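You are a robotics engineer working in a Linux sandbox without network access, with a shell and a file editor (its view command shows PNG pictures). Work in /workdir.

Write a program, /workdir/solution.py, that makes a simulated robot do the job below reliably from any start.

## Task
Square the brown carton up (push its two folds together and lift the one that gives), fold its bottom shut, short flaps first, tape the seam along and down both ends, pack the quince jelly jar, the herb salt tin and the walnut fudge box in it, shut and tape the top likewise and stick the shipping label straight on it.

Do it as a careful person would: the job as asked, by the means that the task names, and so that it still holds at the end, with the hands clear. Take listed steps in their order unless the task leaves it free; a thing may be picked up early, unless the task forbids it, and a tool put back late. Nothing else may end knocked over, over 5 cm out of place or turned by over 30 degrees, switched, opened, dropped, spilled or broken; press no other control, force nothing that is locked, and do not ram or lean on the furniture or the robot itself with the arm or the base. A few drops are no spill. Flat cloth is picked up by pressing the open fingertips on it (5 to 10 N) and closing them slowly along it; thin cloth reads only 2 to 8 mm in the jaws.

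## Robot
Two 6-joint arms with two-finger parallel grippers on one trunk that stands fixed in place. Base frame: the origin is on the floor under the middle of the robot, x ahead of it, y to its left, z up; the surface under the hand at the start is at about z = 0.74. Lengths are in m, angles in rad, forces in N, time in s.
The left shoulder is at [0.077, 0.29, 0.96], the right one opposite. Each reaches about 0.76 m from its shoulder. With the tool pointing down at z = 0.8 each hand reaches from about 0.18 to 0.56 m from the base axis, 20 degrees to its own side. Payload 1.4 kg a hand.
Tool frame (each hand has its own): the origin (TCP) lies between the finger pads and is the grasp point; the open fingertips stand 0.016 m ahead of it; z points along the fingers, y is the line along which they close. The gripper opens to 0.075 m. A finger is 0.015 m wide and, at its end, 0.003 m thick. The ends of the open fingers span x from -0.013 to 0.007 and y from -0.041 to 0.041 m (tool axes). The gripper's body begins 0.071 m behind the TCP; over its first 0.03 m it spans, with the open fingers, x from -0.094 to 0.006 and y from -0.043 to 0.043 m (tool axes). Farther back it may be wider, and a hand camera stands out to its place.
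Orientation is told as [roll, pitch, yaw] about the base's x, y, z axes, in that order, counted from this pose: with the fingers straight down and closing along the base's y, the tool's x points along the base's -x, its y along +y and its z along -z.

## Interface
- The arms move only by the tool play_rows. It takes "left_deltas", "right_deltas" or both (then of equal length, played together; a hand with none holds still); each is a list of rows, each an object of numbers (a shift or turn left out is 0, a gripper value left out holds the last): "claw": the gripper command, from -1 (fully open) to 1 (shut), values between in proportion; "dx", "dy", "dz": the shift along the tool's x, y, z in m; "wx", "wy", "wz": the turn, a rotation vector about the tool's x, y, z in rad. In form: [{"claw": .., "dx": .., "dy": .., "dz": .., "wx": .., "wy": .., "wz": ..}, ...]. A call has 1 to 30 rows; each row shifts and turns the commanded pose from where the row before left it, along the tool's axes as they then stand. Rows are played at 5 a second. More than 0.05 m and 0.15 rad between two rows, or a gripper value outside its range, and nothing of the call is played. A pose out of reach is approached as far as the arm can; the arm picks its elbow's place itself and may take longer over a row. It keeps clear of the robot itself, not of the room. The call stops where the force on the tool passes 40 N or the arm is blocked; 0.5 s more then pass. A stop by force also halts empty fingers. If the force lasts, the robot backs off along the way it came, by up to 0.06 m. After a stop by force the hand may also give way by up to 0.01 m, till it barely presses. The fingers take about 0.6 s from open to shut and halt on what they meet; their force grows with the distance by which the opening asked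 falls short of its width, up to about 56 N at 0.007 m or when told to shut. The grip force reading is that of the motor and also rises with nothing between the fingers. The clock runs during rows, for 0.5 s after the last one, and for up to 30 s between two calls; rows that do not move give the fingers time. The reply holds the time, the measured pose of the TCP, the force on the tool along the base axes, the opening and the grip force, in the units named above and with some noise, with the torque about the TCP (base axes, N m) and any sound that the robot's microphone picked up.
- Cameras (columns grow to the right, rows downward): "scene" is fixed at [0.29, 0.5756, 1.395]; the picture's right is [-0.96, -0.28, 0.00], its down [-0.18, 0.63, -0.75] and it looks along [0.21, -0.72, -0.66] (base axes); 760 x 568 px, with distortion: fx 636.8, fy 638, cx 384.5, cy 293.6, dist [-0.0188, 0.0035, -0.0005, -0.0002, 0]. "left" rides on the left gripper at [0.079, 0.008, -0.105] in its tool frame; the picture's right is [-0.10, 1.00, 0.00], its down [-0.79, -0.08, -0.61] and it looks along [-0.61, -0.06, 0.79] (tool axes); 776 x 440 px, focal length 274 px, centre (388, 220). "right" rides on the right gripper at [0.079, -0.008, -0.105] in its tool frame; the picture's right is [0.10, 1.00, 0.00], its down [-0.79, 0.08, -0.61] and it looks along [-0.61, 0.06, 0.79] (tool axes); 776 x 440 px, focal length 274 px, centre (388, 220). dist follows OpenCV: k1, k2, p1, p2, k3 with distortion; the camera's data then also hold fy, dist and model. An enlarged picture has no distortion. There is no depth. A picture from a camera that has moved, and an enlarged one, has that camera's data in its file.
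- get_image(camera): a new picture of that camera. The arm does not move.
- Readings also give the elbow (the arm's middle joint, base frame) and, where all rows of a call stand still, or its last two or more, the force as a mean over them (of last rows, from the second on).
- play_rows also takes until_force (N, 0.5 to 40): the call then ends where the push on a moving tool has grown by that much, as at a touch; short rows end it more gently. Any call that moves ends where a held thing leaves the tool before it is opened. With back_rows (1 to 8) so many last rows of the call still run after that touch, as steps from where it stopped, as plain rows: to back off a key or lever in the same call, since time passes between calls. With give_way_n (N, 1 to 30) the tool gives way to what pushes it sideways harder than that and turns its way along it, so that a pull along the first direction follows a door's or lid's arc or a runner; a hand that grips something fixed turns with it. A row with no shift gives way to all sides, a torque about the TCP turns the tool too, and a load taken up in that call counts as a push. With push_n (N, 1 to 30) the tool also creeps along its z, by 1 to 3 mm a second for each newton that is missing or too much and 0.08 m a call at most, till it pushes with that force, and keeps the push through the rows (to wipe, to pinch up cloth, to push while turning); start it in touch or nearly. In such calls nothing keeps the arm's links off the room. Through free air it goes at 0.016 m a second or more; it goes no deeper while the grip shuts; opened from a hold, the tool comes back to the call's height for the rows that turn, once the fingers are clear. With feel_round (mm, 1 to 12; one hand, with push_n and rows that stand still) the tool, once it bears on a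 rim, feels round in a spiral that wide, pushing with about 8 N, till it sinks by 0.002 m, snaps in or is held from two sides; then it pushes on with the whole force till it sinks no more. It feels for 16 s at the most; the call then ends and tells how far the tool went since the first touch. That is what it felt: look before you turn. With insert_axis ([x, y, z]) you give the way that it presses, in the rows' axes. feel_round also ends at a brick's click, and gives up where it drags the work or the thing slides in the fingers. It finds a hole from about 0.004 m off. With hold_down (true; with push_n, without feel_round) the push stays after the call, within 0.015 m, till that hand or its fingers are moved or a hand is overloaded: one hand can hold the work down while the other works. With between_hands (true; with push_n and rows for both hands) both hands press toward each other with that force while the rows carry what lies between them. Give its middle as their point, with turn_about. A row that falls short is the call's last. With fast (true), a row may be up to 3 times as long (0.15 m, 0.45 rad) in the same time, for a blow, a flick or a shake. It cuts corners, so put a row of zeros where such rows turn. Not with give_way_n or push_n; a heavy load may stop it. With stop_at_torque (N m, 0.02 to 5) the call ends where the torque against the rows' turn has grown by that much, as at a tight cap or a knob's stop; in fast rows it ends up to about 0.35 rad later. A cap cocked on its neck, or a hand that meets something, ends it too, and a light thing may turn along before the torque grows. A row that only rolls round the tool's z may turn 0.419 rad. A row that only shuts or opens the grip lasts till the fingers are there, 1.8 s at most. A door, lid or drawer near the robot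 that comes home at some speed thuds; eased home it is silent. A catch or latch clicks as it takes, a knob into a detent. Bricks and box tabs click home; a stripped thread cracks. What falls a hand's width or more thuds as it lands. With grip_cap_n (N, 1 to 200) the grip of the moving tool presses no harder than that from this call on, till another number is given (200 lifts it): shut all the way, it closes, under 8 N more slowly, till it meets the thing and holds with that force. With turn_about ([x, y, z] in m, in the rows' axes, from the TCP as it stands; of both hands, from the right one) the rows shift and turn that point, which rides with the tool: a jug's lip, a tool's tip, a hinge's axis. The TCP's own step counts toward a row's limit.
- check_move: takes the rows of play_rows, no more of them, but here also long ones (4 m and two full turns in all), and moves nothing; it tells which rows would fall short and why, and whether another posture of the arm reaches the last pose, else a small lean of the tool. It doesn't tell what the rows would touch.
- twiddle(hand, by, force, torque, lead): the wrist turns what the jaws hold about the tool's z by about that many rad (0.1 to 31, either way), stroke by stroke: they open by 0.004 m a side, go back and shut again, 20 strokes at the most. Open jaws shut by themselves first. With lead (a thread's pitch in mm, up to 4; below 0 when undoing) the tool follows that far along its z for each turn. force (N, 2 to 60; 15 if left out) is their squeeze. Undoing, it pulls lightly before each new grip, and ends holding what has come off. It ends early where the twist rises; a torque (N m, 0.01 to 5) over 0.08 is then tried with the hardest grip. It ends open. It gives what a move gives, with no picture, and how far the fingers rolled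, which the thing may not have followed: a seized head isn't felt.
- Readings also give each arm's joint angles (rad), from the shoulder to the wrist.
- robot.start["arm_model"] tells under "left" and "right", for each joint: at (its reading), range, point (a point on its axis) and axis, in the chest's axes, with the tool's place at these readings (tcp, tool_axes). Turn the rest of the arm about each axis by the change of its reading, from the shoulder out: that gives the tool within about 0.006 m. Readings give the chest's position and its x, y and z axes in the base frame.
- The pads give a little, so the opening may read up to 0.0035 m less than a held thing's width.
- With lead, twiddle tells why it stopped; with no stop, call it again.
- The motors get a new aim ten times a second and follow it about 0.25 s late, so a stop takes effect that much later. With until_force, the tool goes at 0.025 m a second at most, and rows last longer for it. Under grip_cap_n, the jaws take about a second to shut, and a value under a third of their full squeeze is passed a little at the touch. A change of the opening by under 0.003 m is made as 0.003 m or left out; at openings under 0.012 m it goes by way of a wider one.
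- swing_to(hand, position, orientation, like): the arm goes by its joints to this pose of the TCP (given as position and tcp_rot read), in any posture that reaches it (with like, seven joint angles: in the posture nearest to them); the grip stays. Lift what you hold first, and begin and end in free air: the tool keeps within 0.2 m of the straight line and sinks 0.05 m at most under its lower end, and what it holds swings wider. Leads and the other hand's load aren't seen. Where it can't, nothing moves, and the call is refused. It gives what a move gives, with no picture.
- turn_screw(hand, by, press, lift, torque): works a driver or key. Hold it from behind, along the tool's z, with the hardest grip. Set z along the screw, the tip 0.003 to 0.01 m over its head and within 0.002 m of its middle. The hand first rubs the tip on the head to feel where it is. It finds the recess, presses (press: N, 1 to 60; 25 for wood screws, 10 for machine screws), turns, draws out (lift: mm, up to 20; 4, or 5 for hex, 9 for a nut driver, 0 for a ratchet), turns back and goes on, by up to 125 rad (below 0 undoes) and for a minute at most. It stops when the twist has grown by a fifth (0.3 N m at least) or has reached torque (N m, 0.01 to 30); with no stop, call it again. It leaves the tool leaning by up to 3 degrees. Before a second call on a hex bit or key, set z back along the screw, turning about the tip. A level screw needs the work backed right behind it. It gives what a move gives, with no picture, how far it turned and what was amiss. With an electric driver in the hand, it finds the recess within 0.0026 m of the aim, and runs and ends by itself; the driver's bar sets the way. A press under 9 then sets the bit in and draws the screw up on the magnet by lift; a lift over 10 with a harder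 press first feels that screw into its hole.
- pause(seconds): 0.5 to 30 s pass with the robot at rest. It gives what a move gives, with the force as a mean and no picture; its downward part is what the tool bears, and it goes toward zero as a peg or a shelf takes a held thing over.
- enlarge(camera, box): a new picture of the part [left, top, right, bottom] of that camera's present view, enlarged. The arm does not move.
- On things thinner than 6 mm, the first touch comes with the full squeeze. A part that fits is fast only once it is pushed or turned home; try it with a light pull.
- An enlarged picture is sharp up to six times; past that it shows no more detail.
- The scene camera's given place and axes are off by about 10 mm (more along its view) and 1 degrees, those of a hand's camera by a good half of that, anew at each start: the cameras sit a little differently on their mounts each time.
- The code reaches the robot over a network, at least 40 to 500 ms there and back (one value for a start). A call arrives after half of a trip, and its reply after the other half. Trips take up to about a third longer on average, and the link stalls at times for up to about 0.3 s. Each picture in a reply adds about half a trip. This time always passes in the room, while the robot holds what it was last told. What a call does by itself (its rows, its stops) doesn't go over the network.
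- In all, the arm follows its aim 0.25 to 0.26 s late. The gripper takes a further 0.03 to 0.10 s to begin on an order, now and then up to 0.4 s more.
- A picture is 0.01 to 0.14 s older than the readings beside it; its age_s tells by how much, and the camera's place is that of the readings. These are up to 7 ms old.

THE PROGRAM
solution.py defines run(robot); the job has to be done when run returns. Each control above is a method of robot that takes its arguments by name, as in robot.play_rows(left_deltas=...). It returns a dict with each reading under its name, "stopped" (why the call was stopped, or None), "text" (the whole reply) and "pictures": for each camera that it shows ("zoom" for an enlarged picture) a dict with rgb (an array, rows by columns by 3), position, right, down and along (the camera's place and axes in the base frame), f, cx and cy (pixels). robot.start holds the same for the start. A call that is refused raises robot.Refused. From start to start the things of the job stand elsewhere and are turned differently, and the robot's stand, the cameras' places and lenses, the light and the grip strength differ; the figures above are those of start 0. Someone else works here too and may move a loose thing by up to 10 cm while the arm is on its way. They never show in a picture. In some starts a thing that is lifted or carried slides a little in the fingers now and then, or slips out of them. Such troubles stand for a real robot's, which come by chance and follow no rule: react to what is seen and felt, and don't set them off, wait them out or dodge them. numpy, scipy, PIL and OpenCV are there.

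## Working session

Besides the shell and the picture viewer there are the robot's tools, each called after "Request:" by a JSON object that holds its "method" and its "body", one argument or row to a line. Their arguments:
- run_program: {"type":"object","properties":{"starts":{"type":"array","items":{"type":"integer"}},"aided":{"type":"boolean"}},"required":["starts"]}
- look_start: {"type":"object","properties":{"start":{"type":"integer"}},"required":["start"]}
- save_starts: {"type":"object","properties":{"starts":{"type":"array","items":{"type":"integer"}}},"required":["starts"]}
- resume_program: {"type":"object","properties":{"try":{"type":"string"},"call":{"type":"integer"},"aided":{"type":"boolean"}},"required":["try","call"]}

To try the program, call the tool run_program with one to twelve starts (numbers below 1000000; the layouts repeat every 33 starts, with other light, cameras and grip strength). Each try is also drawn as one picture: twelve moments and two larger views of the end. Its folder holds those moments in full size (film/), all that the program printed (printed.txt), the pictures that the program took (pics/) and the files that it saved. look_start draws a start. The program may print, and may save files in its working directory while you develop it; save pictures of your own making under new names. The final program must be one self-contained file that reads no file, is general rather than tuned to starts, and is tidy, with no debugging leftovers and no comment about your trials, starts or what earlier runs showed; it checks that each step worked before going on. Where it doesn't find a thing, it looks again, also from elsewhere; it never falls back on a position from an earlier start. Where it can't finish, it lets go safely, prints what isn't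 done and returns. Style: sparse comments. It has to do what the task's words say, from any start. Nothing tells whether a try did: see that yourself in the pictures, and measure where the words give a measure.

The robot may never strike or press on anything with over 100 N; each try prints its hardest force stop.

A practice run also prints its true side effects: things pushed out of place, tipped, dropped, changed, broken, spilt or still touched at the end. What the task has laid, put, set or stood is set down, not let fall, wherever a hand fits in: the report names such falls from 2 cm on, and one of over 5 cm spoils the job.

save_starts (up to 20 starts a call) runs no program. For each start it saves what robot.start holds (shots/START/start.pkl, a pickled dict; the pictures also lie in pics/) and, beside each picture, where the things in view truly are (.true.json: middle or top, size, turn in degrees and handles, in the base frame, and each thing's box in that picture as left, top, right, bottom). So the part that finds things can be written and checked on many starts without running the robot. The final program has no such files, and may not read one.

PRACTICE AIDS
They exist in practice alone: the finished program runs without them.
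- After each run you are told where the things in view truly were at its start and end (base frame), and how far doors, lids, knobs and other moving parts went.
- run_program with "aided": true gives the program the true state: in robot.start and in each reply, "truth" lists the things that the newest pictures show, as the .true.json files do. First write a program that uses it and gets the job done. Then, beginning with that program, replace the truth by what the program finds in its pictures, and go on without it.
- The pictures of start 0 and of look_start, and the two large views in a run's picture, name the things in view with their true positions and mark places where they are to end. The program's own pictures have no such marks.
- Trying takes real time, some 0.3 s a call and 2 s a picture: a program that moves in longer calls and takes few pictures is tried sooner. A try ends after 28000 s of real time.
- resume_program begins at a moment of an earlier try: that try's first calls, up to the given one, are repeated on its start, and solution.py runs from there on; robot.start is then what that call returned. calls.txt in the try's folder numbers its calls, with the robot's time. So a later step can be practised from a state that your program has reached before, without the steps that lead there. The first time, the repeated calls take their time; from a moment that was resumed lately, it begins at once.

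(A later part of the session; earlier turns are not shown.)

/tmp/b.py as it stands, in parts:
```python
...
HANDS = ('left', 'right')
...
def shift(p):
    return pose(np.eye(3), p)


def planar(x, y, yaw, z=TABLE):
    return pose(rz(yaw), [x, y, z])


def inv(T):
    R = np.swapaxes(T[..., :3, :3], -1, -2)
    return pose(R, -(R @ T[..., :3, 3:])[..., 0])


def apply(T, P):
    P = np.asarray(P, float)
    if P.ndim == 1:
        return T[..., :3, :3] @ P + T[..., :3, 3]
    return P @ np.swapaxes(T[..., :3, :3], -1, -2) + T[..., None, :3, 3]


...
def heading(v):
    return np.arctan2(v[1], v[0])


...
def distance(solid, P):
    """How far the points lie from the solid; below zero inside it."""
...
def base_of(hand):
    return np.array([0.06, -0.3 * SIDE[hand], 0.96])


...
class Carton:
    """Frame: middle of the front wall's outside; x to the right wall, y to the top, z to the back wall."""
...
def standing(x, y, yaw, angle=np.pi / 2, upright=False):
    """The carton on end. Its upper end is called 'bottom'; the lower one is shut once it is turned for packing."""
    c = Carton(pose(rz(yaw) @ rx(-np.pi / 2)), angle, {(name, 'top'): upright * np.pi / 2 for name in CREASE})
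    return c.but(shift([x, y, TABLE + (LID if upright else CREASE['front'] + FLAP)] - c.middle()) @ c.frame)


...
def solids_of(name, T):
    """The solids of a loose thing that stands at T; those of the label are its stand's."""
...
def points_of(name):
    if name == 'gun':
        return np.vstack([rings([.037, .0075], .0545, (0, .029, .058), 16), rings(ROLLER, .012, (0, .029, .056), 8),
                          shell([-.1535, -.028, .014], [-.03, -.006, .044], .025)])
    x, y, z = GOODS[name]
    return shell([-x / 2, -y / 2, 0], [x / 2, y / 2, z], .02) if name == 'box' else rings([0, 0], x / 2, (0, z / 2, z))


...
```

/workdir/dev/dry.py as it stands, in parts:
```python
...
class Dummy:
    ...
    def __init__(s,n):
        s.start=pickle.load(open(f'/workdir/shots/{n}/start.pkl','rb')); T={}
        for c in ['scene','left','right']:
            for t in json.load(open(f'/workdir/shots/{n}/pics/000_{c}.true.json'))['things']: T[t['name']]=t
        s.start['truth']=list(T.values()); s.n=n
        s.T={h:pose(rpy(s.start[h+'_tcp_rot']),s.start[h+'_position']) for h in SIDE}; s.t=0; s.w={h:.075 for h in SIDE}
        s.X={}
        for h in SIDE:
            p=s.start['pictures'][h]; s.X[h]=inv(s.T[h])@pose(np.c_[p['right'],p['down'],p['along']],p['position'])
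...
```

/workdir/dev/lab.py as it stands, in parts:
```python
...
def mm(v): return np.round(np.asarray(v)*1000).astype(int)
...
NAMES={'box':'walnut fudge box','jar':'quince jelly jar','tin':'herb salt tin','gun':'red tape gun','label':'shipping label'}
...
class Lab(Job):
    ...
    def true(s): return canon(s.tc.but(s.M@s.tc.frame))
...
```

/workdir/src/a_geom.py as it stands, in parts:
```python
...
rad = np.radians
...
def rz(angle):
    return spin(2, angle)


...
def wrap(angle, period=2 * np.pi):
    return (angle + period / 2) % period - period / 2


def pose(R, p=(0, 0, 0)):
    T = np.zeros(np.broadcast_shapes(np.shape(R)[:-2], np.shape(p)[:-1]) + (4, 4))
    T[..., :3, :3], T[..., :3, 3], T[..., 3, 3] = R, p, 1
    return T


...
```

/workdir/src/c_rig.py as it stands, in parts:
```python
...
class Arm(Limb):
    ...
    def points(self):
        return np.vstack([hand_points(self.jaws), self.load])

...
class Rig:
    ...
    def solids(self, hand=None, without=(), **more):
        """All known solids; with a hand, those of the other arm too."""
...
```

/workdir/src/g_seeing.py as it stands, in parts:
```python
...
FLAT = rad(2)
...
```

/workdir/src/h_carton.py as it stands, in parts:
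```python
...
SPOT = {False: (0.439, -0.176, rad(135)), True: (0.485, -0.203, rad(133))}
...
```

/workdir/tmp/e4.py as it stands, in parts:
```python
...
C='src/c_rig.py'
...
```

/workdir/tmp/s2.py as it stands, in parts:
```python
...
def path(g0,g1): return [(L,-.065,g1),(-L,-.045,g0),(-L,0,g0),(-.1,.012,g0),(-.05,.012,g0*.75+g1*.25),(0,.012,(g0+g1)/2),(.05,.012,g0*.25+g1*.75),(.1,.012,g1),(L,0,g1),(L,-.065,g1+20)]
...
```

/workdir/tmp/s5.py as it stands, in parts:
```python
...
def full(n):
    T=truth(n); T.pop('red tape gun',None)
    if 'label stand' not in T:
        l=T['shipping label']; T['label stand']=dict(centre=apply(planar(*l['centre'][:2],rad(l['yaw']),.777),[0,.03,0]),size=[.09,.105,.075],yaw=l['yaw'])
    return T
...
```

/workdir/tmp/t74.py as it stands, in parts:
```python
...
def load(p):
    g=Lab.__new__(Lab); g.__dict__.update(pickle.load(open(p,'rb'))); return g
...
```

```bash
cd /workdir; sed -n 68,128p dev/lab.py | cut -c1-240; python - <<'EOF'
import json
t=json.load(open(f'/workdir/shots/24/pics/000_scene.true.json'))['things'][0]; print(t)
EOF
```

```text
        if 'left_position' in r:
            s.r=r; s.t=r['time']; extra=[l for l in r['text'].split('\n') if l.strip() and not l.startswith(('time','left_','right_','chest','left joints','right joints','stops so far'))]
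            if extra: print('  TEXT',s.n,' / '.join(extra)[:200])
        return r
    def play(s,paths,jaws=None,pushes=None,**o):
        if DRY:
            out={}
            for h,p in paths.items():
                a=s[h]; q=a.angles(np.array(p[::2]+p[-1:])); P=np.vstack([hand_points(np.ravel((jaws or {}).get(h,a.jaws))[-1]),a.load])
                push=np.reshape((pushes or {}).get(h,a.push),(-1,3))[-1]; lean=np.zeros(q.shape); lean[-1]=a.give(q[-1],push)
                for k,v in s.solids(None if len(paths)==2 else h,['carton']).items():
                    if k not in('table','load') and (d:=a.clearance(q,P[:len(P)-len(a.load)*k.startswith('told')],{k:v},lean=lean).min())<.003 and not (k.split()[0] in NAMES and k.split()[0]==getattr(s,'cur',0)): out[h[0]+':'+k]=int(d*1000)
            if len(paths)==2:
                d=min(s['right'].clearance(s['right'].angles(paths['right'][min(i,len(paths['right'])-1)])[None],s['right'].points(),s['left'].solids(paths['left'][min(i,len(paths['left'])-1)],s['left'].jaws))[0] for i in range(0,max(map(le
                if d<.005: out['arms']=int(d*1000)
            f=sys._getframe(1)
            while f.f_code.co_name in('move','press','grip','settle','together','play'): f=f.f_back
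            if out: print('  CLOSE',f.f_code.co_name,f.f_lineno,out)
        Job.play(s,paths,jaws,pushes,**o)
        if DRY:
            for h,w in (jaws or {}).items():
                if np.ravel(w)[-1]==0:
                    f=sys._getframe(1); W=.002
                    while f:
                        if f.f_code.co_name=='take': W=GRIPS[f.f_locals['name']][0]
                        f=f.f_back
                    s[h].width=s.robot.w[h]=W
    def survey(s):
        if not DRY:
            Job.survey(s); print('  found',*[f"{k} {mm((s.places[k]-s.true_place(k))[:2,3])}" for k in NAMES if NAMES[k] in s.truth],'table',mm(s.table[:2,3]),deg(heading(s.table[:3,0])).round(),s.width,len(s.things['others'])); return
        L=pickle.load(open('/workdir/dev/layouts.pkl','rb'))[s.robot.n]; s.believe(Carton(L['carton'],FLAT)); s.table,s.width,s.things['others']=L['table']
        for k in NAMES: s.note(k,L[k])
        R=np.random.default_rng(s.robot.n+100*int(os.environ.get('SEED',0)))
        for h in HANDS:
            if os.environ.get('SEED'):
                o=rad(np.clip(R.normal(size=6)*[.3,.3,.4,4,1.8,3.3],-7.5,7.5)); s[h].adjust(o,shift(fk(h,PLAIN)[:3,3]-fk(h,PLAIN+o)[:3,3]+R.normal(size=3)*.003))
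            s.robot.T[h]=s[h].read=ASIDE[h]; s[h].aim=s[h].tool(s[h].joints()); s[h].sync()
        if os.environ.get('SEED'): print('off',*[deg(s[h].offsets[3:5]).round().astype(int) for h in HANDS])
    def debug_cal(s,x,a,b):
        t=s.truth['brown carton']; s.M=planar(*x[-3:])@inv(planar(*t['centre'][:2],rad(t['yaw'])))
        print(f'  cal {np.median(abs(a)):.2f} {np.median(abs(b)):.2f}',*[f'{deg(y[:6]).round(1)} {mm(y[12:17])}' for y in np.split(x[:-3],2)],'flat',mm(x[-3:-1]),deg(x[-1]).round(),'off',mm(x[-3:-1]-t['centre'][:2]),(deg(x[-1])-t['yaw']).ro
    def see(s,name,hand,**k):
        s.cur=name
        if DRY:
            if k: s.visit(hand,s.places[name][:3,3]+EZ*.04,[.4,0,-1],.22)
            return s.places[name]
        s.truth.pop(NAMES[name],None); before=s.places[name]; s.seen=[]
        try: G=Job.see(s,name,hand,**k)
        finally: pickle.dump((s.seen,name,before,s.true_place(name) if NAMES[name] in s.truth else None),open(f'see_{s.n:03}.pkl','wb'))
        if NAMES[name] in s.truth:
            T=s.true_place(name); print(f'[{s.n} {s.t:.0f}s] {caller()} {name} at',mm(G[:2,3]),'moved',mm((G-before)[:2,3]),'err',((G-T)[:2,3]*1000).round(1),deg(wrap(heading(G[:3,0])-heading(T[:3,0]),SYMMETRY[name] or 1e-9)).round(1),'tilt
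        return G
    def view(s,*a,**k):
        if DRY: return None
        v=Job.view(s,*a,**k); s.seen=getattr(s,'seen',[])[-7:]+[v]; return v
    def debug_fit(s,views,guesses,radius,c,share,error):
        s.fits.append(f"{''.join(v.camera[0] for v in views)}:{share:.2f}/{error*1000:.1f}"); s.last=(views,guesses,radius)
    def see_carton(s,*guesses,**k):
        if DRY: s.believe(guesses[0]); return s.carton
        who=caller(3) if caller() in('review','confirm') else caller(); who+='?'*(caller()=='confirm')
        s.fits=[]
{'name': 'brown carton', 'centre': [0.422, -0.152, 0.742], 'size': [0.21, 0.106, 0.004], 'yaw': -168.0, 'tilt': 0, 'foot_top_z': [0.74, 0.744], 'box': [317, 283, 439, 331]}
```

```bash
cd /workdir; cat > tmp/t80.py <<'EOF'
import sys,os; os.environ['DRY']='1'; sys.path.insert(0,'/workdir/dev')
from lab import *
Ls=pickle.load(open('/workdir/dev/layouts.pkl','rb'))
rows=[]
for n in range(33):
    L=Ls[n]; T=L['table'][0]
    rows.append((round(float(deg(heading(T[:3,0])))),n,mm(L['carton'][:2,3]),round(float(deg(heading(L['carton'][:3,0])))),'edge',round(float(apply(inv(T),[0,0,.74])[0]),3),'gun',mm(L['gun'][:2,3]),'label',mm(L['label'][:2,3]),[ (mm(apply(T,[0,0,0])[:2]))],len(L['table'][2])))
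for r in sorted(rows,key=lambda r:r[0]): print(*r)
def draw(n):
    L=Ls[n]; im=np.full((700,620,3),255,np.uint8)
    px=lambda P:np.c_[310-P[:,1]*450-80,650-P[:,0]*450*1.0-120].astype(np.int32)
    T,w,oth=L['table']
    cv2.polylines(im,[px(apply(T,np.array([[0,0,0],[.75,0,0],[.75,w,0],[0,w,0]])))],True,(0,0,0),1)
    c=Carton(L['carton'],FLAT); cv2.polylines(im,[cv2.convexHull(px(c.points()))],True,(0,100,200),2)
    for up in (False,True): cv2.polylines(im,[cv2.convexHull(px(standing(*SPOT[up]).points()))],True,(0,200,0),1)
    for k in NAMES: cv2.polylines(im,[cv2.convexHull(px(apply(L[k],points_of(k))))],True,(200,0,0),1) if k!='label' else cv2.circle(im,tuple(px(L[k][None,:3,3])[0]),20,(0,0,200),1)
    g=np.stack(np.meshgrid(np.arange(0,1,.01),np.arange(-1,.6,.01),[.76]),-1).reshape(-1,3)
    for s in oth.values():
        for p in px(g[distance(s,g)<=0.0001]): im[p[1]%700,p[0]%620]=(150,0,150)
    for h in HANDS: cv2.circle(im,tuple(px(base_of(h)[None])[0]),8,(0,0,0),2)
    return im
cv2.imwrite('tmp/m.png',np.hstack([draw(int(n)) for n in sys.argv[1:]]))
EOF
python tmp/t80.py 24 3
```

```text
-43 24 [ 422 -152] -168 edge -0.267 gun [ 295 -372] label [685 -24] [array([-128, -529])] 0
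0 0 [514 -99] -78 edge -0.339 gun [ 503 -435] label [607 147] [array([ 339, -770])] 0
0 1 [445 -71] -110 edge -0.23 gun [ 386 -400] label [533 115] [array([ 230, -739])] 0
0 2 [ 441 -183] -95 edge -0.245 gun [ 550 -515] label [550  42] [array([ 245, -855])] 0
0 3 [ 445 -167] -90 edge -0.255 gun [ 464 -540] label [559  50] [array([ 255, -839])] 0
0 4 [ 491 -227] -78 edge -0.316 gun [ 452 -558] label [554 -35] [array([ 316, -898])] 0
0 5 [ 521 -193] -63 edge -0.364 gun [ 552 -523] label [624 106] [array([ 364, -858])] 0
0 6 [522 -22] -118 edge -0.299 gun [ 499 -386] label [625 173] [array([ 299, -686])] 0
0 7 [ 436 -164] -112 edge -0.219 gun [ 451 -540] label [548  61] [array([ 219, -831])] 0
0 8 [474   5] -108 edge -0.262 gun [ 462 -364] label [598 188] [array([ 262, -664])] 0
0 9 [ 469 -104] -73 edge -0.3 gun [ 448 -431] label [557 213] [array([ 300, -773])] 0
0 10 [ 390 -141] -98 edge -0.19 gun [ 379 -465] label [543 110] [array([ 190, -813])] 0
0 11 [ 408 -154] -63 edge -0.251 gun [ 445 -483] label [539 139] [array([ 251, -819])] 0
0 12 [ 474 -157] -88 edge -0.287 gun [ 435 -510] label [566  74] [array([ 287, -829])] 0
0 13 [ 440 -147] -117 edge -0.217 gun [ 465 -524] label [547  43] [array([ 217, -812])] 0
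0 14 [438 -75] -79 edge -0.262 gun [ 456 -439] label [593 167] [array([ 262, -746])] 0
0 15 [ 488 -129] -116 edge -0.266 gun [ 466 -494] label [616  69] [array([ 266, -794])] 0
0 16 [ 504 -198] -99 edge -0.303 gun [ 503 -570] label [553  39] [array([ 303, -870])] 0
0 17 [ 475 -179] -75 edge -0.304 gun [ 504 -549] label [570  93] [array([ 304, -849])] 0
0 18 [ 413 -213] -83 edge -0.232 gun [ 427 -513] label [496  36] [array([ 232, -885])] 0
0 19 [467 -61] -87 edge -0.281 gun [ 520 -380] label [564 147] [array([ 281, -733])] 0
0 20 [427 -97] -85 edge -0.243 gun [ 486 -477] label [553 185] [array([ 243, -769])] 0
0 21 [419 -21] -63 edge -0.262 gun [ 456 -350] label [565 207] [array([ 262, -686])] 0
0 22 [ 478 -128] -61 edge -0.323 gun [ 536 -450] label [612  91] [array([ 323, -791])] 0
0 23 [ 543 -111] -108 edge -0.331 gun [ 552 -487] label [681 127] [array([ 331, -780])] 0
0 25 [446 -51] -60 edge -0.292 gun [ 525 -452] label [598 132] [array([ 292, -714])] 0
0 26 [454 -63] -114 edge -0.235 gun [ 435 -429] label [574 174] [array([ 235, -729])] 0
0 27 [496 -17] -90 edge -0.306 gun [ 524 -386] label [609 200] [array([ 306, -689])] 0
0 28 [ 502 -115] -70 edge -0.337 gun [ 458 -500] label [566  78] [array([ 337, -783])] 0
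0 29 [ 485 -181] -96 edge -0.287 gun [ 527 -527] label [546 116] [array([ 287, -853])] 0
0 30 [ 446 -157] -74 edge -0.276 gun [ 543 -461] label [630 141] [array([ 276, -827])] 0
0 31 [ 505 -193] -108 edge -0.293 gun [ 443 -567] label [560  26] [array([ 293, -862])] 0
0 32 [ 522 -169] -85 edge -0.338 gun [ 502 -483] label [646  14] [array([ 338, -841])] 0
```

View /workdir/tmp/m.png

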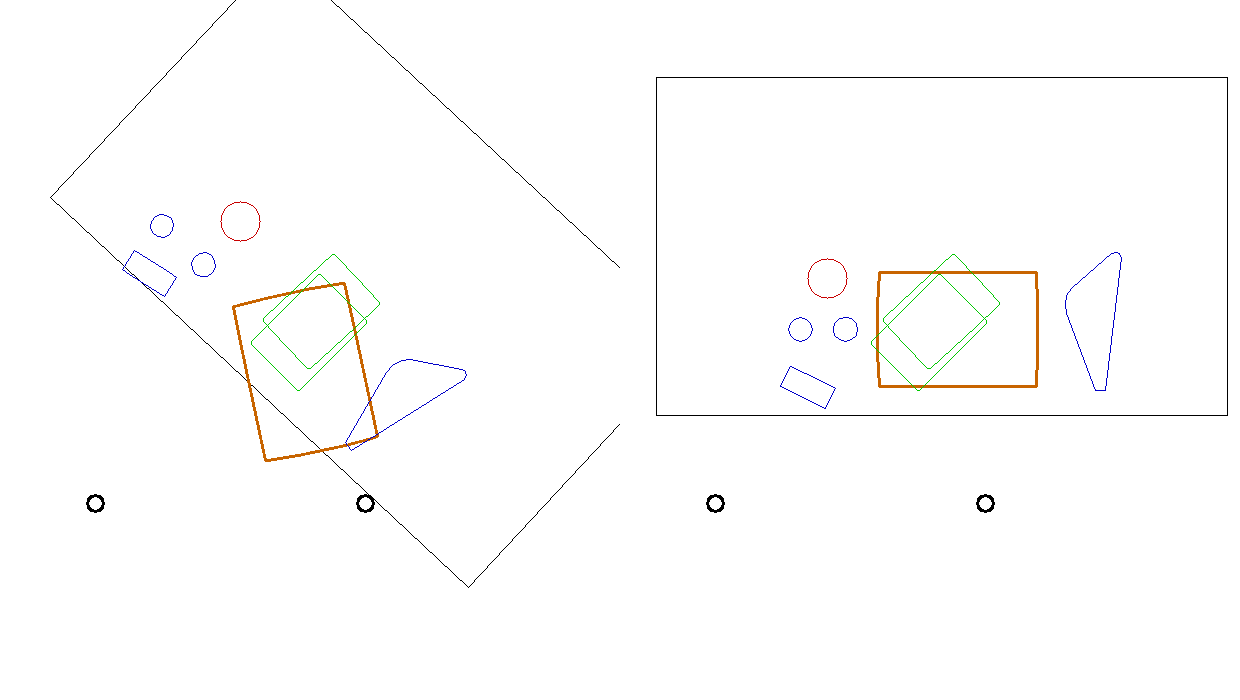

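```bash
cd /workdir; cat > tmp/t81.py <<'EOF'
import sys,os; os.environ['DRY']='1'; sys.path.insert(0,'/workdir/dev')
from lab import *
Ls=pickle.load(open('/workdir/dev/layouts.pkl','rb'))
print(type(Ls),Ls[0].keys(),Ls[0]['table'][1])
rows=[]
for n in range(33):
    if n==24: continue
    L=Ls[n]; T=L['table'][0]; r=list(T[:2,3])
    for k in ('carton',*NAMES):
        G=inv(T)@L[k]
        if k=='carton': G=G@shift([.0725,0,0])
        r+=[*G[:2,3],deg(heading(G[:3,0]))/1000]
    rows.append(r)
A=np.array(rows)*1000; np.set_printoptions(linewidth=200,suppress=True,precision=0)
print(['table','carton',*NAMES]); print(A.min(0)); print(A.max(0)); print(A.std(0))
np.set_printoptions(precision=1); C=np.corrcoef(A.T)
print([(i,j,round(C[i,j],2)) for i in range(len(C)) for j in range(i) if abs(C[i,j])>.45])
EOF
python tmp/t81.py; grep -n "layouts.pkl" -r tmp/*.py dev/*.py | head -5; grep -n "leaflet\|others" src/*.py | cut -c1-160
```

```text
<class 'dict'> dict_keys(['carton', 'box', 'jar', 'tin', 'gun', 'label', 'table']) 1.27
['table', 'carton', 'box', 'jar', 'tin', 'gun', 'label']
[ 190. -898.  190.  600. -118.    9.  848. -179.  104.  830. -117.  112.  919. -112.  121.  262.  -15.  229.  846.  -37.]
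[ 364. -664.  190.  600.  -60.  140.  981.  148.  238.  964.  -67.  241. 1056.  -55.  306.  372.   23.  354.  986.   37.]
[41. 63.  0.  0. 18. 35. 36. 95. 33. 34. 11. 37. 37. 15. 39. 27.  7. 35. 39. 16.]
[(4, 2, np.float64(1.0)), (5, 0, np.float64(-0.52)), (5, 2, np.float64(-0.52)), (5, 4, np.float64(-0.52)), (8, 0, np.float64(-0.58)), (8, 2, np.float64(-0.49)), (8, 4, np.float64(-0.49)), (8, 5, np.float64(0.83)), (9, 1, np.float64(-0.52)), (9, 6, np.float64(0.5)), (10, 1, np.float64(-0.48)), (11, 0, np.float64(-0.61)), (11, 2, np.float64(-0.48)), (11, 4, np.float64(-0.48)), (11, 5, np.float64(0.91)), (11, 8, np.float64(0.86)), (12, 1, np.float64(-0.56)), (12, 6, np.float64(0.6)), (12, 9, np.float64(0.91)), (13, 11, np.float64(0.46)), (14, 5, np.float64(0.55)), (14, 8, np.float64(0.5)), (14, 11, np.float64(0.47)), (15, 12, np.float64(0.49)), (17, 0, np.float64(-0.51)), (17, 2, np.float64(-0.47)), (17, 4, np.float64(-0.47)), (17, 5, np.float64(0.81)), (17, 8, np.float64(0.84)), (17, 11, np.float64(0.89)), (17, 13, np.float64(0.45)), (17, 14, np.float64(0.48)), (18, 6, np.float64(0.62)), (18, 9, np.float64(0.74)), (18, 12, np.float64(0.78)), (19, 18, np.float64(-0.49))]
tmp/lab_bak5.py:96:        L=pickle.load(open('/workdir/dev/layouts.pkl','rb'))[s.robot.n]; s.believe(Carton(L['carton'],FLAT)); s.table,s.width,s.things['others']=L['table']
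tmp/lay2.py:26:pickle.dump(out,open('/workdir/dev/layouts.pkl','wb'))
tmp/t62.py:21:L=pickle.load(open('/workdir/dev/layouts.pkl','rb'))
tmp/t77.py:5:L=pickle.load(open('/workdir/dev/layouts.pkl','rb'))
tmp/t80.py:3:Ls=pickle.load(open('/workdir/dev/layouts.pkl','rb'))
src/e_camera.py:142:        for (solids, tint), *others in zip(model(x), *(model(x + d) for d in np.eye(len(x)) * 1e-5)):
src/e_camera.py:143:            moves = [inv(np.array([s[0] for s in other])) @ np.array([s[0] for s in solids]) for other, _ in others]
src/f_survey.py:18:        others = np.array(chosen or [good.mean(0)])
src/f_survey.py:19:        chosen.append(good[np.linalg.norm((good[:, None] - others) * [2, 2, 2, 1.5, 1.5, 1], axis=2).min(1).argmax()])
src/g_seeing.py:154:    table, others = planar(*middle, yaw) @ shift([deep[front, 0], -right, 0]), {}
src/g_seeing.py:161:        others[k] = box(table, lo, hi + EZ * min((hi - lo).max() / 2, 0.2))
src/g_seeing.py:162:    return table, right + left, others
src/i_shut.py:74:def pinch_end(rig, flap, others):
src/i_shut.py:78:    solids = {**rig.solids(carton=c.solids([flap, *SHORTS])), **others}
src/i_shut.py:139:def hold_shut(rig, others):
src/i_shut.py:146:    stages = [(raised(lid, 0.07), rig.solids()), *((lid, {**around, **solids}, -EZ * 17) for solids in others),
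src/i_shut.py:147:              (raised(lid, 0.025), grown(others[-1], 0.01))]
src/m_job.py:26:        self.table, self.width, self.things['others'] = map_table(views, self.things, self.carton.middle()[:2])
```

View /workdir/shots/24/pics/000_scene.png

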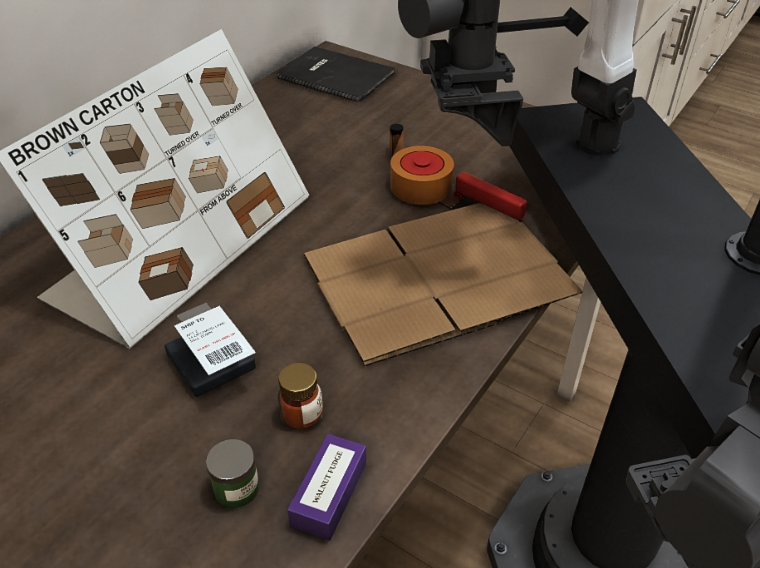

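```bash
cd /workdir; cat > tmp/synth.py <<'EOF'
"""synthetic layouts 100.. mixed from the 33 (table frame), with the leaflet etc. as real runs mapped it"""
import sys,os,glob; os.environ['DRY']='1'; sys.path.insert(0,'/workdir/dev')
from lab import *
Ls={k:v for k,v in pickle.load(open('/workdir/dev/layouts.pkl','rb')).items() if k<33}
oth=[]
for f in sorted(glob.glob('runs/104_start*/mark_s1.pkl')):
    d=pickle.load(open(f,'rb')); T=d['table']
    oth.append({k:(inv(T)@v[0],*v[1:]) for k,v in d['things']['others'].items()})
    print(f[5:17],mm(T[:2,3]),d['width'],[(mm(v[0][:2,3]),mm(np.array(v[1]))) for v in oth[-1].values()])
R=np.random.default_rng(1); ns=[n for n in range(33) if n!=24]; rel=lambda n,k:inv(Ls[n]['table'][0])@Ls[n][k]
n=100
while n<220:
    a,b,c,d=R.choice(ns,4); T=Ls[a]['table'][0]@shift([*R.uniform(-.012,.012,2),0])
    if abs(wrap(heading(rel(a,'carton')[:3,0])-heading(rel(b,'carton')[:3,0])))>rad(30): continue
    L={'carton':T@rel(b,'carton'),'gun':T@rel(d,'gun')}
    if abs(wrap(heading(rel(c,'carton')[:3,0])-heading(rel(b,'carton')[:3,0])))>rad(30): continue
    for k in ('box','jar','tin','label'):
        L[k]=T@shift([*R.uniform(-.015,.015,2),0])@rel(c,k)@pose(rz(R.uniform(-1,1)*{'box':3.14,'label':.3}.get(k,.2)))
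    S={k:solids_of(k,L[k]) for k in NAMES}; S['carton']=Carton(L['carton'],FLAT).solids()
    P={k:apply(L[k],points_of(k)) for k in ('box','jar','tin','gun')}
    if min(distance(s,P[k]).min() for k in P for j in S if j!=k for s in S[j].values())<.015: continue
    if apply(inv(T),P['box'])[:,0].min()<-.005: continue
    L['table']=(T,1.27,{k:(T@v[0],*v[1:]) for k,v in oth[R.integers(len(oth))].items()})
    Ls[n]=L; n+=1
pickle.dump(Ls,open('/workdir/dev/layouts.pkl','wb'))
EOF
cp dev/layouts.pkl tmp/layouts33.pkl; grep -n "^def box" -A6 src/a_geom.py; python tmp/synth.py
```

```text
126:def box(T, lo, hi):
127-    lo, hi = np.array(lo, float), np.array(hi, float)
128-    return inv(T @ shift((lo + hi) / 2)), np.abs(hi - lo) / 2, 0.0
129-
130-
131-def cylinder(T, radius, z0, z1):
132-    return inv(T @ shift(EZ * (z0 + z1) / 2)), EZ * abs(z1 - z0) / 2, radius
104_start220 [ 288 -824] 1.26 [(array([-1143,  1224]), array([35, 30, 18])), (array([-1138,  1024]), array([40, 60, 30])), (array([-1138,   839]), array([40, 35, 20]))]
104_start230 [ 304 -876] 1.26 [(array([-1114,  1305]), array([50, 36, 25])), (array([-1126,  1096]), array([46, 66, 33])), (array([-1138,   916]), array([41, 35, 20]))]
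104_start233 [ 249 -864] 1.26 [(array([-1044,  1069]), array([ 95, 235, 100]))]
104_start234 [ 264 -884] 1.27 [(array([-1112,  1384]), array([10, 25, 13])), (array([-993, 1355]), array([20, 20, 10])), (array([-1048,  1073]), array([ 88, 155,  77]))]
104_start235 [ 283 -927] 1.25 [(array([-534, 1824]), array([26, 26, 13])), (array([-524, 1753]), array([21, 26, 13])), (array([-1085,  1546]), array([16, 21, 10])), (array([-1003,  1511]), array([41, 31, 20])), (array([-1050,  1329]), array([67, 77, 39])), (array([-1068,  1143]), array([61, 41, 31]))]
104_start236 [ 312 -820] 1.26 [(array([-1119,  1249]), array([35, 26, 18])), (array([-1131,  1050]), array([51, 66, 33])), (array([-1132,   864]), array([36, 30, 18]))]
104_start238 [ 215 -816] 1.25 [(array([-962, 1157]), array([120, 281, 100]))]
104_start240 [ 249 -714] 1.24 [(array([-1034,  1024]), array([25, 20, 13])), (array([-1129,   919]), array([10, 35, 17])), (array([-1054,   724]), array([ 85, 160,  80])), (array([-1014,   634]), array([45, 30, 23]))]
104_start241 [ 199 -824] 1.27 [(array([-984, 1099]), array([105, 245, 100])), (array([-924,  904]), array([35, 30, 18]))]
104_start242 [ 220 -784] 1.27 [(array([-1006,   872]), array([ 92, 195,  98])), (array([-924, 1008]), array([55, 36, 28])), (array([-982,  635]), array([20, 20, 10])), (array([-1068,   618]), array([35, 30, 18]))]
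104_start243 [ 264 -823] 1.26 [(array([-1018,  1184]), array([50, 31, 25])), (array([-1107,  1197]), array([20, 20, 10])), (array([-1069,  1001]), array([66, 66, 33])), (array([-1086,   801]), array([56, 35, 28]))]
104_start244 [ 277 -829] 1.26 [(array([-1002,  1232]), array([40, 31, 20])), (array([-1061,  1045]), array([67, 62, 33])), (array([-1085,   846]), array([56, 40, 28]))]
```

```bash
cd /workdir; sed -i 's/(inv(T)@v\[0\],\*v\[1:\])/(v[0]@T,*v[1:])/; s/{k:(T@v\[0\],\*v\[1:\])/{k:(v[0]@inv(T),*v[1:])/; s/(mm(v\[0\]\[:2,3\]),mm/(mm(inv(v[0])[:2,3]),mm/' tmp/synth.py; python tmp/synth.py | sed 's/array//g' | cut -c1-200; sed -i 's/shots\/{n}\//shots\/{n%33}\//g' dev/dry.py; (SEED=1; export SEED; export SKIP="low l square,low r fold,low l bend,gun[ 360 -660]30,low r take the gun"; nohup python tmp/dall.py "range(11)" $(seq 100 159) > tmp/synth1.txt 2>&1 &) ; sleep 200; cut -c1-300 tmp/synth1.txt
```

```text
104_start220 [ 288 -824] 1.26 [(([567, 424]), ([35, 30, 18])), (([562, 624]), ([40, 60, 30])), (([562, 809]), ([40, 35, 20]))]
104_start230 [ 304 -876] 1.26 [(([545, 472]), ([50, 36, 25])), (([553, 682]), ([46, 66, 33])), (([561, 862]), ([41, 35, 20]))]
104_start233 [ 249 -864] 1.26 [(([546, 659]), ([ 95, 235, 100]))]
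104_start234 [ 264 -884] 1.27 [(([623, 408]), ([10, 25, 13])), (([504, 435]), ([20, 20, 10])), (([554, 718]), ([ 88, 155,  77]))]
104_start235 [ 283 -927] 1.25 [(([64, 60]), ([26, 26, 13])), (([ 52, 131]), ([21, 26, 13])), (([605, 357]), ([16, 21, 10])), (([521, 390]), ([41, 31, 20])), (([562, 573]), ([67, 77, 39])), (([574, 759
104_start236 [ 312 -820] 1.26 [(([530, 416]), ([35, 26, 18])), (([539, 616]), ([51, 66, 33])), (([537, 801]), ([36, 30, 18]))]
104_start238 [ 215 -816] 1.25 [(([567, 495]), ([120, 281, 100]))]
104_start240 [ 249 -714] 1.24 [(([536, 404]), ([25, 20, 13])), (([631, 509]), ([10, 35, 17])), (([556, 704]), ([ 85, 160,  80])), (([516, 794]), ([45, 30, 23]))]
104_start241 [ 199 -824] 1.27 [(([586, 549]), ([105, 245, 100])), (([526, 744]), ([35, 30, 18]))]
104_start242 [ 220 -784] 1.27 [(([594, 718]), ([ 92, 195,  98])), (([515, 580]), ([55, 36, 28])), (([566, 954]), ([20, 20, 10])), (([652, 973]), ([35, 30, 18]))]
104_start243 [ 264 -823] 1.26 [(([524, 484]), ([50, 31, 25])), (([614, 472]), ([20, 20, 10])), (([573, 668]), ([66, 66, 33])), (([586, 868]), ([56, 35, 28]))]
104_start244 [ 277 -829] 1.26 [(([519, 471]), ([40, 31, 20])), (([571, 659]), ([67, 62, 33])), (([588, 859]), ([56, 40, 28]))]
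100 (25s,749s): off [1 2] [ 2 -1]; gun[ 360 -660]10; box[390   0]; jar[390 -20]; tin[390 -20]
101 (24s,781s): off [-3  3] [-2  0]; gun[ 380 -660]10; jar[490  20]; low r turn the carton over: m=0.45; box[350 -20]; jar[350 -20]; tin[350 -20]
102 (23s,782s): off [-2 -2] [ 1 -2]; gun[ 360 -680]0; box[390 120]; jar[510   0]; box[370 -20]; jar[370 -20]; tin[370 -20]
103 (42s,832s): off [ 7 -2] [-7  1]; gun[ 380 -660]10; box[410 140]; jar[550 220]; slide[35 38]-30; box[410  20]; jar[410 -20]; tin[410   0]; CLOSE follow 40 {'arms': 3}; CLOSE follow 40 {'arms': 4}
104 (25s,761s): off [4 0] [-2  2]; gun[ 360 -660]20; jar[370 160]; slide[25  0]0; jar[310 -20]; tin[310 -20]
105 (27s,756s): off [2 1] [-7  4]; gun[ 360 -640]40; box[330 -20]; CLOSE lift_up 49 {'l:sheet ': -7}; CLOSE sweep 278 {'l:sheet ': -9}; jar[330 -20]; tin[330 -20]
106 (26s,761s): off [2 0] [-2  1]; gun[ 360 -660]40; box[370 -20]; jar[370 -20]; tin[370 -20]
107 (28s,789s): off [-3 -2] [4 0]; gun[ 380 -660]10; jar[510 280]; slide[25  0]0; box[310 -20]; jar[310 -20]; tin[310 -20]; CLOSE sweep 278 {'l:told right arm 6': 0}
108 (30s,798s): off [ 3 -1] [-3  4]; gun[ 380 -660]10; CLOSE take 36 {'l:sheet ': 0}; CLOSE lift_up 49 {'l:sheet ': -7}; CLOSE sweep 278 {'l:sheet ': -4}; jar[370 320]; slide[11  5]-10; box[350 -20]; jar[350 -20]; tin[350 -20]
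109 (25s,754s): off [-1  0] [5 1]; gun[ 400 -660]20; box[430  20]; jar[430   0]; tin[430   0]
110 (31s,794s): off [ 5 -1] [-5  1]; gun[ 360 -660]20; jar[430 280]; slide[75  0]0; CLOSE square_up 304 {'arms': 1}; box[310 -20]; jar[310 -20]; tin[310 -20]; CLOSE sweep 278 {'l:sheet ': 2}
111 (25s,749s): off [1 1] [-1 -1]; gun[ 360 -660]20; box[350 -20]; jar[350 -20]; tin[350 -20]
112 (27s,756s): off [1 2] [ 7 -1]; gun[ 360 -660]0; jar[490 180]; slide[25  0]0; CLOSE turn_over 360 {'l:tin ': -9}; CLOSE sweep 278 {'l:tin ': -9}; jar[310 -20]; tin[310 -20]
113 (25s,770s): off [2 0] [3 0]; gun[ 360 -660]10; jar[550 260]; box[370 -20]; jar[370 -20]; tin[370 -20]
```

```bash
cd /workdir; cat > tmp/t82.py <<'EOF'
import json,numpy as np
def hit(n,px,z=.74):
    j=json.load(open(f'/workdir/shots/{n}/pics/000_scene.json')); f=j.get('f',j.get('fx'))
    d=np.array(j['along'])+(px[0]-j['cx'])/f*np.array(j['right'])+(px[1]-j['cy'])/f*np.array(j['down']); e=np.array(j['position'])
    return (e+d*(z-e[2])/d[2])[:2].round(3)
for name,p in dict(leafL=(130,346),leafR=(309,196),leafback=(40,298),edge1=(350,567),edge2=(535,308),cornerA=(365,360),cornerB=(580,291),cornerC=(305,252),notes1=(358,99),notes2=(395,70),farcorner=(328,42)).items(): print(name,hit(24,p))
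EOF
python tmp/t82.py; sed -n 1,60p src/d_things.py | cut -c1-170; sed -n 85,100p src/k_tape.py
```

```text
leafL [ 0.813 -0.124]
leafR [ 0.529 -0.43 ]
leafback [ 0.948 -0.249]
edge1 [0.567 0.253]
edge2 [ 0.241 -0.09 ]
cornerA [ 0.5   -0.037]
cornerB [ 0.163 -0.112]
cornerC [ 0.554 -0.28 ]
notes1 [ 0.39  -0.751]
notes2 [ 0.29  -0.863]
farcorner [ 0.414 -1.03 ]
# ---------------------------------------------------------------- the things

LONG, SHORT, CARD, FLAP = 0.21, 0.145, 0.0035, 0.0735
CREASE = {'front': 0.053, 'right': 0.049, 'back': 0.053, 'left': 0.049}
ENDS = {'bottom': -1, 'top': 1}
LID = 0.053 + CARD / 2
FRONT, BACK = ('front', 'bottom'), ('back', 'bottom')
SHORTS = (('right', 'bottom'), ('left', 'bottom'))


class Carton:
    """Frame: middle of the front wall's outside; x to the right wall, y to the top, z to the back wall."""

    def __init__(self, frame, angle, flaps=None):
        self.frame, self.angle, self.flaps = frame, angle, dict(flaps or {})

    def but(self, frame=None, angle=None, flaps=None):
        return Carton(self.frame if frame is None else frame, self.angle if angle is None else angle,
                      {**self.flaps, **(flaps or {})})

    def wall(self, name):
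        """Frame on the inside of a wall, at the fold where it begins (x along it, z inward), and its length."""
        turn, x, up, length = {'front': (0, -1, 0, LONG), 'right': (self.angle, 1, 0, SHORT),
                               'back': (np.pi, 1, 1, LONG), 'left': (np.pi + self.angle, -1, 1, SHORT)}[name]
        fold = np.array([x * LONG / 2, 0, CARD]) + up * SHORT * ry(-self.angle)[:, 0]
        return self.frame @ pose(ry(-turn), fold), length

    def flap(self, name, end, angle=None):
        """Frame in the middle of a flap's crease: y toward its free edge, z to its inner side."""
        W, length = self.wall(name)
        angle = self.flaps.get((name, end), 0) if angle is None else angle
        return W @ pose(rz(np.pi * (end == 'bottom')) @ rx(angle), [length / 2, ENDS[end] * CREASE[name], -CARD / 2])

    def panels(self):
        """Name, frame and two opposite corners of each piece of card."""
        for name, half in CREASE.items():
            W, length = self.wall(name)
            yield name, W, [0, -half, -CARD], [length, half, 0]
            for end in ENDS:
                yield (name, end), self.flap(name, end), [CARD - length / 2, 0, -CARD / 2], \
                    [length / 2 - CARD, FLAP, CARD / 2]

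    def solids(self, without=()):
        return {str(name): box(T, lo, hi) for name, T, lo, hi in self.panels() if name not in without}

    def points(self):
        return np.vstack([apply(T, shell(lo, [*hi[:2], lo[2]], 0.035)) for _, T, lo, hi in self.panels()])

    def resting(self):
        return self.but(raised(self.frame, TABLE - self.points()[:, 2].min()))

    def upright(self):
        """Whether it stands on a shut end."""
        return self.flaps.get(('front', 'top')) == np.pi / 2

    def middle(self):
        return apply(self.frame, EZ * CARD + SHORT / 2 * ry(-self.angle)[:, 0])

    def lid(self):
        """Frame on the shut 'bottom': x along the seam to the right wall, y to the back wall, z outward."""
        return
    moved = c.but(shift(way) @ c.frame)
    stages = [(before, rig.solids()), (wall, rig.solids()), (shift(way) @ wall, rig.solids(carton=moved.solids()))]
    H = rig['right'].choose('push the carton', stages, lambda R: 0.5 * np.arccos(R[:, 1, 2]))
    rig.travel(right=before @ H, jaws={'right': 0})
    rig.confirm(0.012)
    rig.expect(moved)
    rig.move(right=wall @ H, step=0.01, pushes={'right': onward * 2})
    rig.move(right=shift(way) @ wall @ H, step=0.01, pushes={'right': onward * 3})
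    rig.move(right=before @ H, step=0.02, pushes={'right': 0 * EZ})
    rig.review()


def return_gun(rig):
    clear_home(rig)
    reach_gun(rig)
```

```bash
cd /workdir; cat tmp/lab_solution.py; sed -n 158,200p dev/lab.py | cut -c1-220; sed 's/range(11)/range(1)/' tmp/lab_solution.py > solution.py; tail -n +15 tmp/synth1.txt | cut -c1-260
```

```text
import sys; sys.path.insert(0,'/workdir/dev')
from lab import *
def run(robot): start(robot,range(11))
        pickle.dump((views,L),open(f'label_{s.n:03}.pkl','wb'))
    def mark(s,name):
        if not DRY: pickle.dump({k:v for k,v in s.__dict__.items() if k not in('robot','seen','last','r')},open(f'mark_{name}.pkl','wb')); print('MARK',name,'call',s.n)
def describe(c):
    R=c.frame[:3,:3]
    return (f"{mm(c.middle())} yaw={deg(heading(R[:,0])):.0f} up={R[2,1]:.2f} wall={deg(c.angle):.1f} "+' '.join(f'{k[0][0]}{k[1][0]}={deg(a):.0f}' for k,a in sorted(c.flaps.items(),key=lambda a:a[0][::-1]) if abs(a)>.05
_best_of=Limb.best_of
def best_of(arm,options,*a,**k):
    i,m=_best_of(arm,options,*a,**k); f=sys._getframe(1)
    if (f.f_code.co_name=='select' or (f.f_code.co_name=='choose' and f.f_locals['spread'] is None)) and m<(.45 if OPT["quiet"] else OPT.get("low",.5)):
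        T=a[0][0][0]@(options[i] if np.ndim(options)==3 else options[0,i]); print(f"  low {arm.hand[0]} {f.f_locals['what']}: m={m:.2f} z={T[:3,2].round(2)}")
        if m<OPT.get('why',.2) and np.ndim(options)==3 and not OPT['quiet']: why(arm,options[i],a[0],a[1],a[4] if len(a)>4 else 0.)
    return i,m
Limb.best_of=best_of
if DRY: short_of_flap=lambda *a:.004
def start(robot,steps,mark=None):
    if not DRY: sys.stdout=open('log.txt','w',buffering=1)
    if mark:
        g=Lab.__new__(Lab); g.__dict__.update(pickle.load(open(f'/workdir/runs/{mark}.pkl','rb'))); g.robot=robot
        if DRY: robot.T={h:g[h].command for h in HANDS}; robot.w={h:g[h].width for h in HANDS}
    else: g=Lab(robot)
    for k in steps:
        try:
            g.expect()
            if callable(k): k(g)
            else: STEPS[k][1](g); g.mark(f's{k}')
        except Failed as e:
            print('FAILED',k,e)
            if DRY and not OPT['quiet']: raise
            break
    return g
if DRY:
    taped=lambda rig: [rig.travel(**{h:view_pose(rig,h,apply(rig.carton.lid(),[w*.1085,0,-.025]),-w*rig.carton.lid()[:3,0]-.7*EZ,.26)}) or rig.travel(**{h:b}) for h,w,b in (('right',-1,rig['right'].aim),('left',1,rig['le
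    see_label=lambda rig,L,loose:(np.eye(4),1)
    def see_hold(rig,H,x=None):
        y=np.array([0,0,0 if x is None else rad(float(os.environ.get('TILT',0))),0]); note_hold(rig['right'],'gun',slid(H,y)); rig['right'].point=apply(inv(slid(H,y)),ROLLER); rig.sounds=type('L',(list,),{'clear':lambda 
    Arm.realign=lambda s:None
    _now=Arm.now; Arm.now=lambda s: s.aim if hasattr(s,'aim') else _now(s)
def torques(g,F):
    for h in HANDS:
        a=g[h]; qc=ik(h,a.command)[0]; qr=ik(h,a.read)[0]; R=F[:3,:3].T
        print(f'     {h[0]} cmd-read',mm(qc-qr),'ff',mm(a.give(qr,a.push)),'lag',a.lag.round(1),'miss',mm(a.angles(a.aim)-a.joints()),'F',(R@g.r[h+'_force']).round(0))
114 (26s,766s): off [-1 -1] [2 1]; gun[ 360 -640]30; box[330 -20]; jar[330 -20]; tin[330 -20]
115 (28s,757s): off [ 1 -2] [2 1]; gun[ 380 -660]10; slide[75  0]0; box[310 -20]; jar[310 -20]; tin[310 -20]
```

Request:
{"method": "run_program", "body": {
  "starts": [24],
  "aided": true
}}

```text
start 24: the program ran to its end; ended at 85 s after 45 calls; force stops 0; side effects: none; picture: runs/109_start24/film.png
truly, at the start (base frame, m): brown carton middle [0.422, -0.152, 0.742], turned -168.0 degrees; quince jelly jar middle [0.589, 0.059, 0.777], turned -100.0 degrees; brown carton inside top [0.412, -0.106, 0.816], turned -168.0 degrees; herb salt tin middle [0.676, 0.151, 0.77], turned -144.0 degrees; walnut fudge box middle [0.57, 0.179, 0.758], turned -122.0 degrees; shipping label middle [0.685, -0.024, 0.815], turned -156.0 degrees; brown carton back wall middle [0.281, -0.183, 0.751], turned to 178.0 degrees (shut 90.0, open 0.0); brown carton back bottom flap middle [0.261, -0.094, 0.751], turned to 0.0 degrees (shut 90.0, open 0.0); brown carton right bottom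 flap middle [0.23, -0.105, 0.744], turned to 0.0 degrees (shut 90.0, open 0.0); brown carton back top flap middle [0.3, -0.271, 0.751], turned to 0.1 degrees (shut 90.0, open 0.0); brown carton front bottom flap middle [0.403, -0.064, 0.742], turned to 0.0 degrees (shut 90.0, open 0.0); brown carton left wall middle [0.454, -0.145, 0.749], turned to 2.0 degrees (shut 90.0, open 0.0); brown carton left bottom flap middle [0.436, -0.061, 0.749], turned to 0.0 degrees (shut 90.0, open 0.0); brown carton front top flap middle [0.441, -0.24, 0.742], turned to 0.1 degrees (shut 90.0, open 0.0); brown carton left top flap middle [0.472, -0.229, 0.749], turned to 0.0 degrees (shut 90.0, open 0.0); red tape gun middle [0.295, -0.372, 0.769], turned -51.0 degrees
truly, at the end (base frame, m): brown carton middle [0.422, -0.152, 0.742], turned -168.0 degrees; quince jelly jar middle [0.589, 0.059, 0.777], turned -100.0 degrees; brown carton inside top [0.412, -0.106, 0.816], turned -168.0 degrees; herb salt tin middle [0.676, 0.151, 0.77], turned -144.0 degrees; walnut fudge box middle [0.57, 0.179, 0.758], turned -122.0 degrees; shipping label middle [0.685, -0.024, 0.815], turned -156.0 degrees; red tape gun middle [0.295, -0.372, 0.769], turned -51.0 degrees; brown carton back top flap middle [0.3, -0.271, 0.751], turned to 0.1 degrees (shut 90.0, open 0.0); brown carton back wall middle [0.281, -0.183, 0.751], turned to 178.0 degrees (shut 90.0, open 0.0); brown carton front top flap middle [0.441, -0.24, 0.742], turned to 0.1 degrees (shut 90.0, open 0.0); brown carton left top flap middle [0.472, -0.229, 0.749], turned to 0.0 degrees (shut 90.0, open 0.0)
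truly, parts that move: brown carton back wall turns from 90 (shut) to 0 (open) degrees: 178 at the start, 178 to 178 on the way, 178 at the end; brown carton back bottom flap turns from 90 (shut) to 0 (open) degrees: 0 at the start, 0 to 0 on the way, 0 at the end; brown carton right bottom flap turns from 90 (shut) to 0 (open) degrees: 0 at the start, 0 to 0 on the way, 0 at the end; brown carton back top flap turns from 90 (shut) to 0 (open) degrees: 0.1 at the start, 0.1 to 0.1 on the way, 0.1 at the end; brown carton front bottom flap turns from 90 (shut) to 0 (open) degrees: 0 at the start, 0 to 0 on the way, 0 at the end; brown carton left wall turns from 90 (shut) to 0 (open) degrees: 2 at the start, 2 to 2 on the way, 2 at the end; brown carton left bottom flap turns from 90 (shut) to 0 (open) degrees: 0 at the start, 0 to 0 on the way, 0 at the end; brown carton front top flap turns from 90 (shut) to 0 (open) degrees: 0.1 at the start, 0.1 to 0.1 on the way, 0.1 at the end
```

```bash
cd /workdir; cat runs/109_start24/log.txt | cut -c1-250; cat > tmp/t83.py <<'EOF'
import sys,os; os.environ['DRY']='1'; sys.path.insert(0,'/workdir/dev')
from lab import *
d=pickle.load(open('runs/109_start24/mark_s0.pkl','rb')); T=d['table']
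print(mm(T[:2,3]),deg(heading(T[:3,0])),[(mm((inv(T)@inv(v[0]))[:3,3]),mm(v[1])) for v in d['things']['others'].values()])
Ls=pickle.load(open('/workdir/dev/layouts.pkl','rb'))
L={'carton':d['carton'].frame,'table':(T,d['width'],d['things']['others']),**d['places']}
Ls[321]=L; Ls[354]={**L,'carton':planar(.44,-.14,rad(-100))@shift([0,0,0]),'gun':planar(.3,-.5,rad(-20))}
print(L['carton'].round(3),Ls[354]['carton'].round(3))
pickle.dump(Ls,open('/workdir/dev/layouts.pkl','wb'))
EOF
python tmp/t83.py; tail -n +17 tmp/synth1.txt | cut -c1-260; pgrep -f dall.py | wc -l
```

```text
  cal 0.56 0.30 [ 0.   1.9 -0.3 -1.1  1.   1.6] [  0   1   1  -6 -21] [ 0.1  0.6  0.3 -1.2 -1.4  2. ] [  0  -1   3  -9 -12] flat [ 419 -153] -167.0 off [-3 -1] 0.6
  found box [ 2 -1] jar [-2 -2] tin [-2 -1] gun [1 1] label [-3 -3] table [-163 -454] -44.0 1.29 2
MARK s0 call 45
[-163 -454] -44.0 [(array([798, 514, 100]), array([339, 350, 100])), (array([497, 929,  21]), array([43, 42, 21]))]
[[-0.976  0.218  0.     0.419]
 [-0.218 -0.976  0.    -0.153]
 [ 0.     0.     1.     0.74 ]
 [ 0.     0.     0.     1.   ]] [[-0.174  0.985  0.     0.44 ]
 [-0.985 -0.174  0.    -0.14 ]
 [ 0.     0.     1.     0.74 ]
 [ 0.     0.     0.     1.   ]]
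116 (26s,754s): off [4 1] [-1 -4]; gun[ 360 -660]40; CLOSE square_up 304 {'arms': 3}; box[350 -20]; jar[350 -20]; tin[350 -20]
117 (37s,806s): off [0 3] [-6  3]; gun[ 380 -660]30; jar[550 300]; slide[23  7]-20; box[410  20]; jar[410 -20]; tin[410   0]
118 (26s,778s): off [0 0] [-3  0]; gun[ 360 -660]10; box[370 120]; low r turn the carton over: m=0.41; box[350 -20]; jar[350 -20]; tin[350 -20]
119 (28s,779s): off [ 7 -2] [-4  2]; gun[ 380 -680]20; box[350 120]; CLOSE square_up 304 {'arms': 3}; box[350 -20]; jar[350 -20]; tin[350 -20]
120 (31s,758s): off [-1  3] [6 2]; gun[ 380 -660]0; box[290  80]; jar[470 140]; slide[50 30]0; jar[310 -20]
121 (25s,749s): off [-2  2] [-2  1]; gun[ 520 -540]40; low r turn the carton over: m=0.44; box[350 -20]; CLOSE lift_up 49 {'l:sheet ': -3}; CLOSE sweep 278 {'l:sheet ': 2}; jar[350 -20]; tin[350 -20]; CLOSE sweep 278 {'l:sheet ': 1}
122 (28s,804s): off [-6  0] [ 6 -1]; gun[ 380 -660]10; box[410 140]; jar[550 160]; slide[12  3]-10; box[410   0]; jar[410 -20]; tin[410 -20]; CLOSE sweep 278 {'l:sheet ': 2}
123 (26s,750s): off [-2  1] [ 7 -1]; gun[ 380 -660]20; box[410  20]; jar[410 -20]; tin[410 -20]
124 (26s,769s): off [-6  1] [ 0 -1]; gun[ 360 -640]10; box[370 -20]; CLOSE lift_up 49 {'l:sheet ': 0}; jar[370 -20]; tin[370 -20]
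125 (26s,764s): off [-4  0] [ 1 -3]; gun[ 380 -660]10; jar[450 180]; box[350 -20]; jar[350 -20]; tin[350 -20]
126 (35s,762s): off [-4 -2] [4 3]; jar[510 300]; box[350 -20]; jar[350 -20]; tin[350 -20]
127 (40s,786s): off [ 6 -3] [3 2]; gun[ 380 -660]10; jar[410 160]; slide[25  0]0; box[310 -20]; jar[310 -20]; tin[310 -20]; CLOSE sweep 278 {'l:sheet ': 1}
3
```

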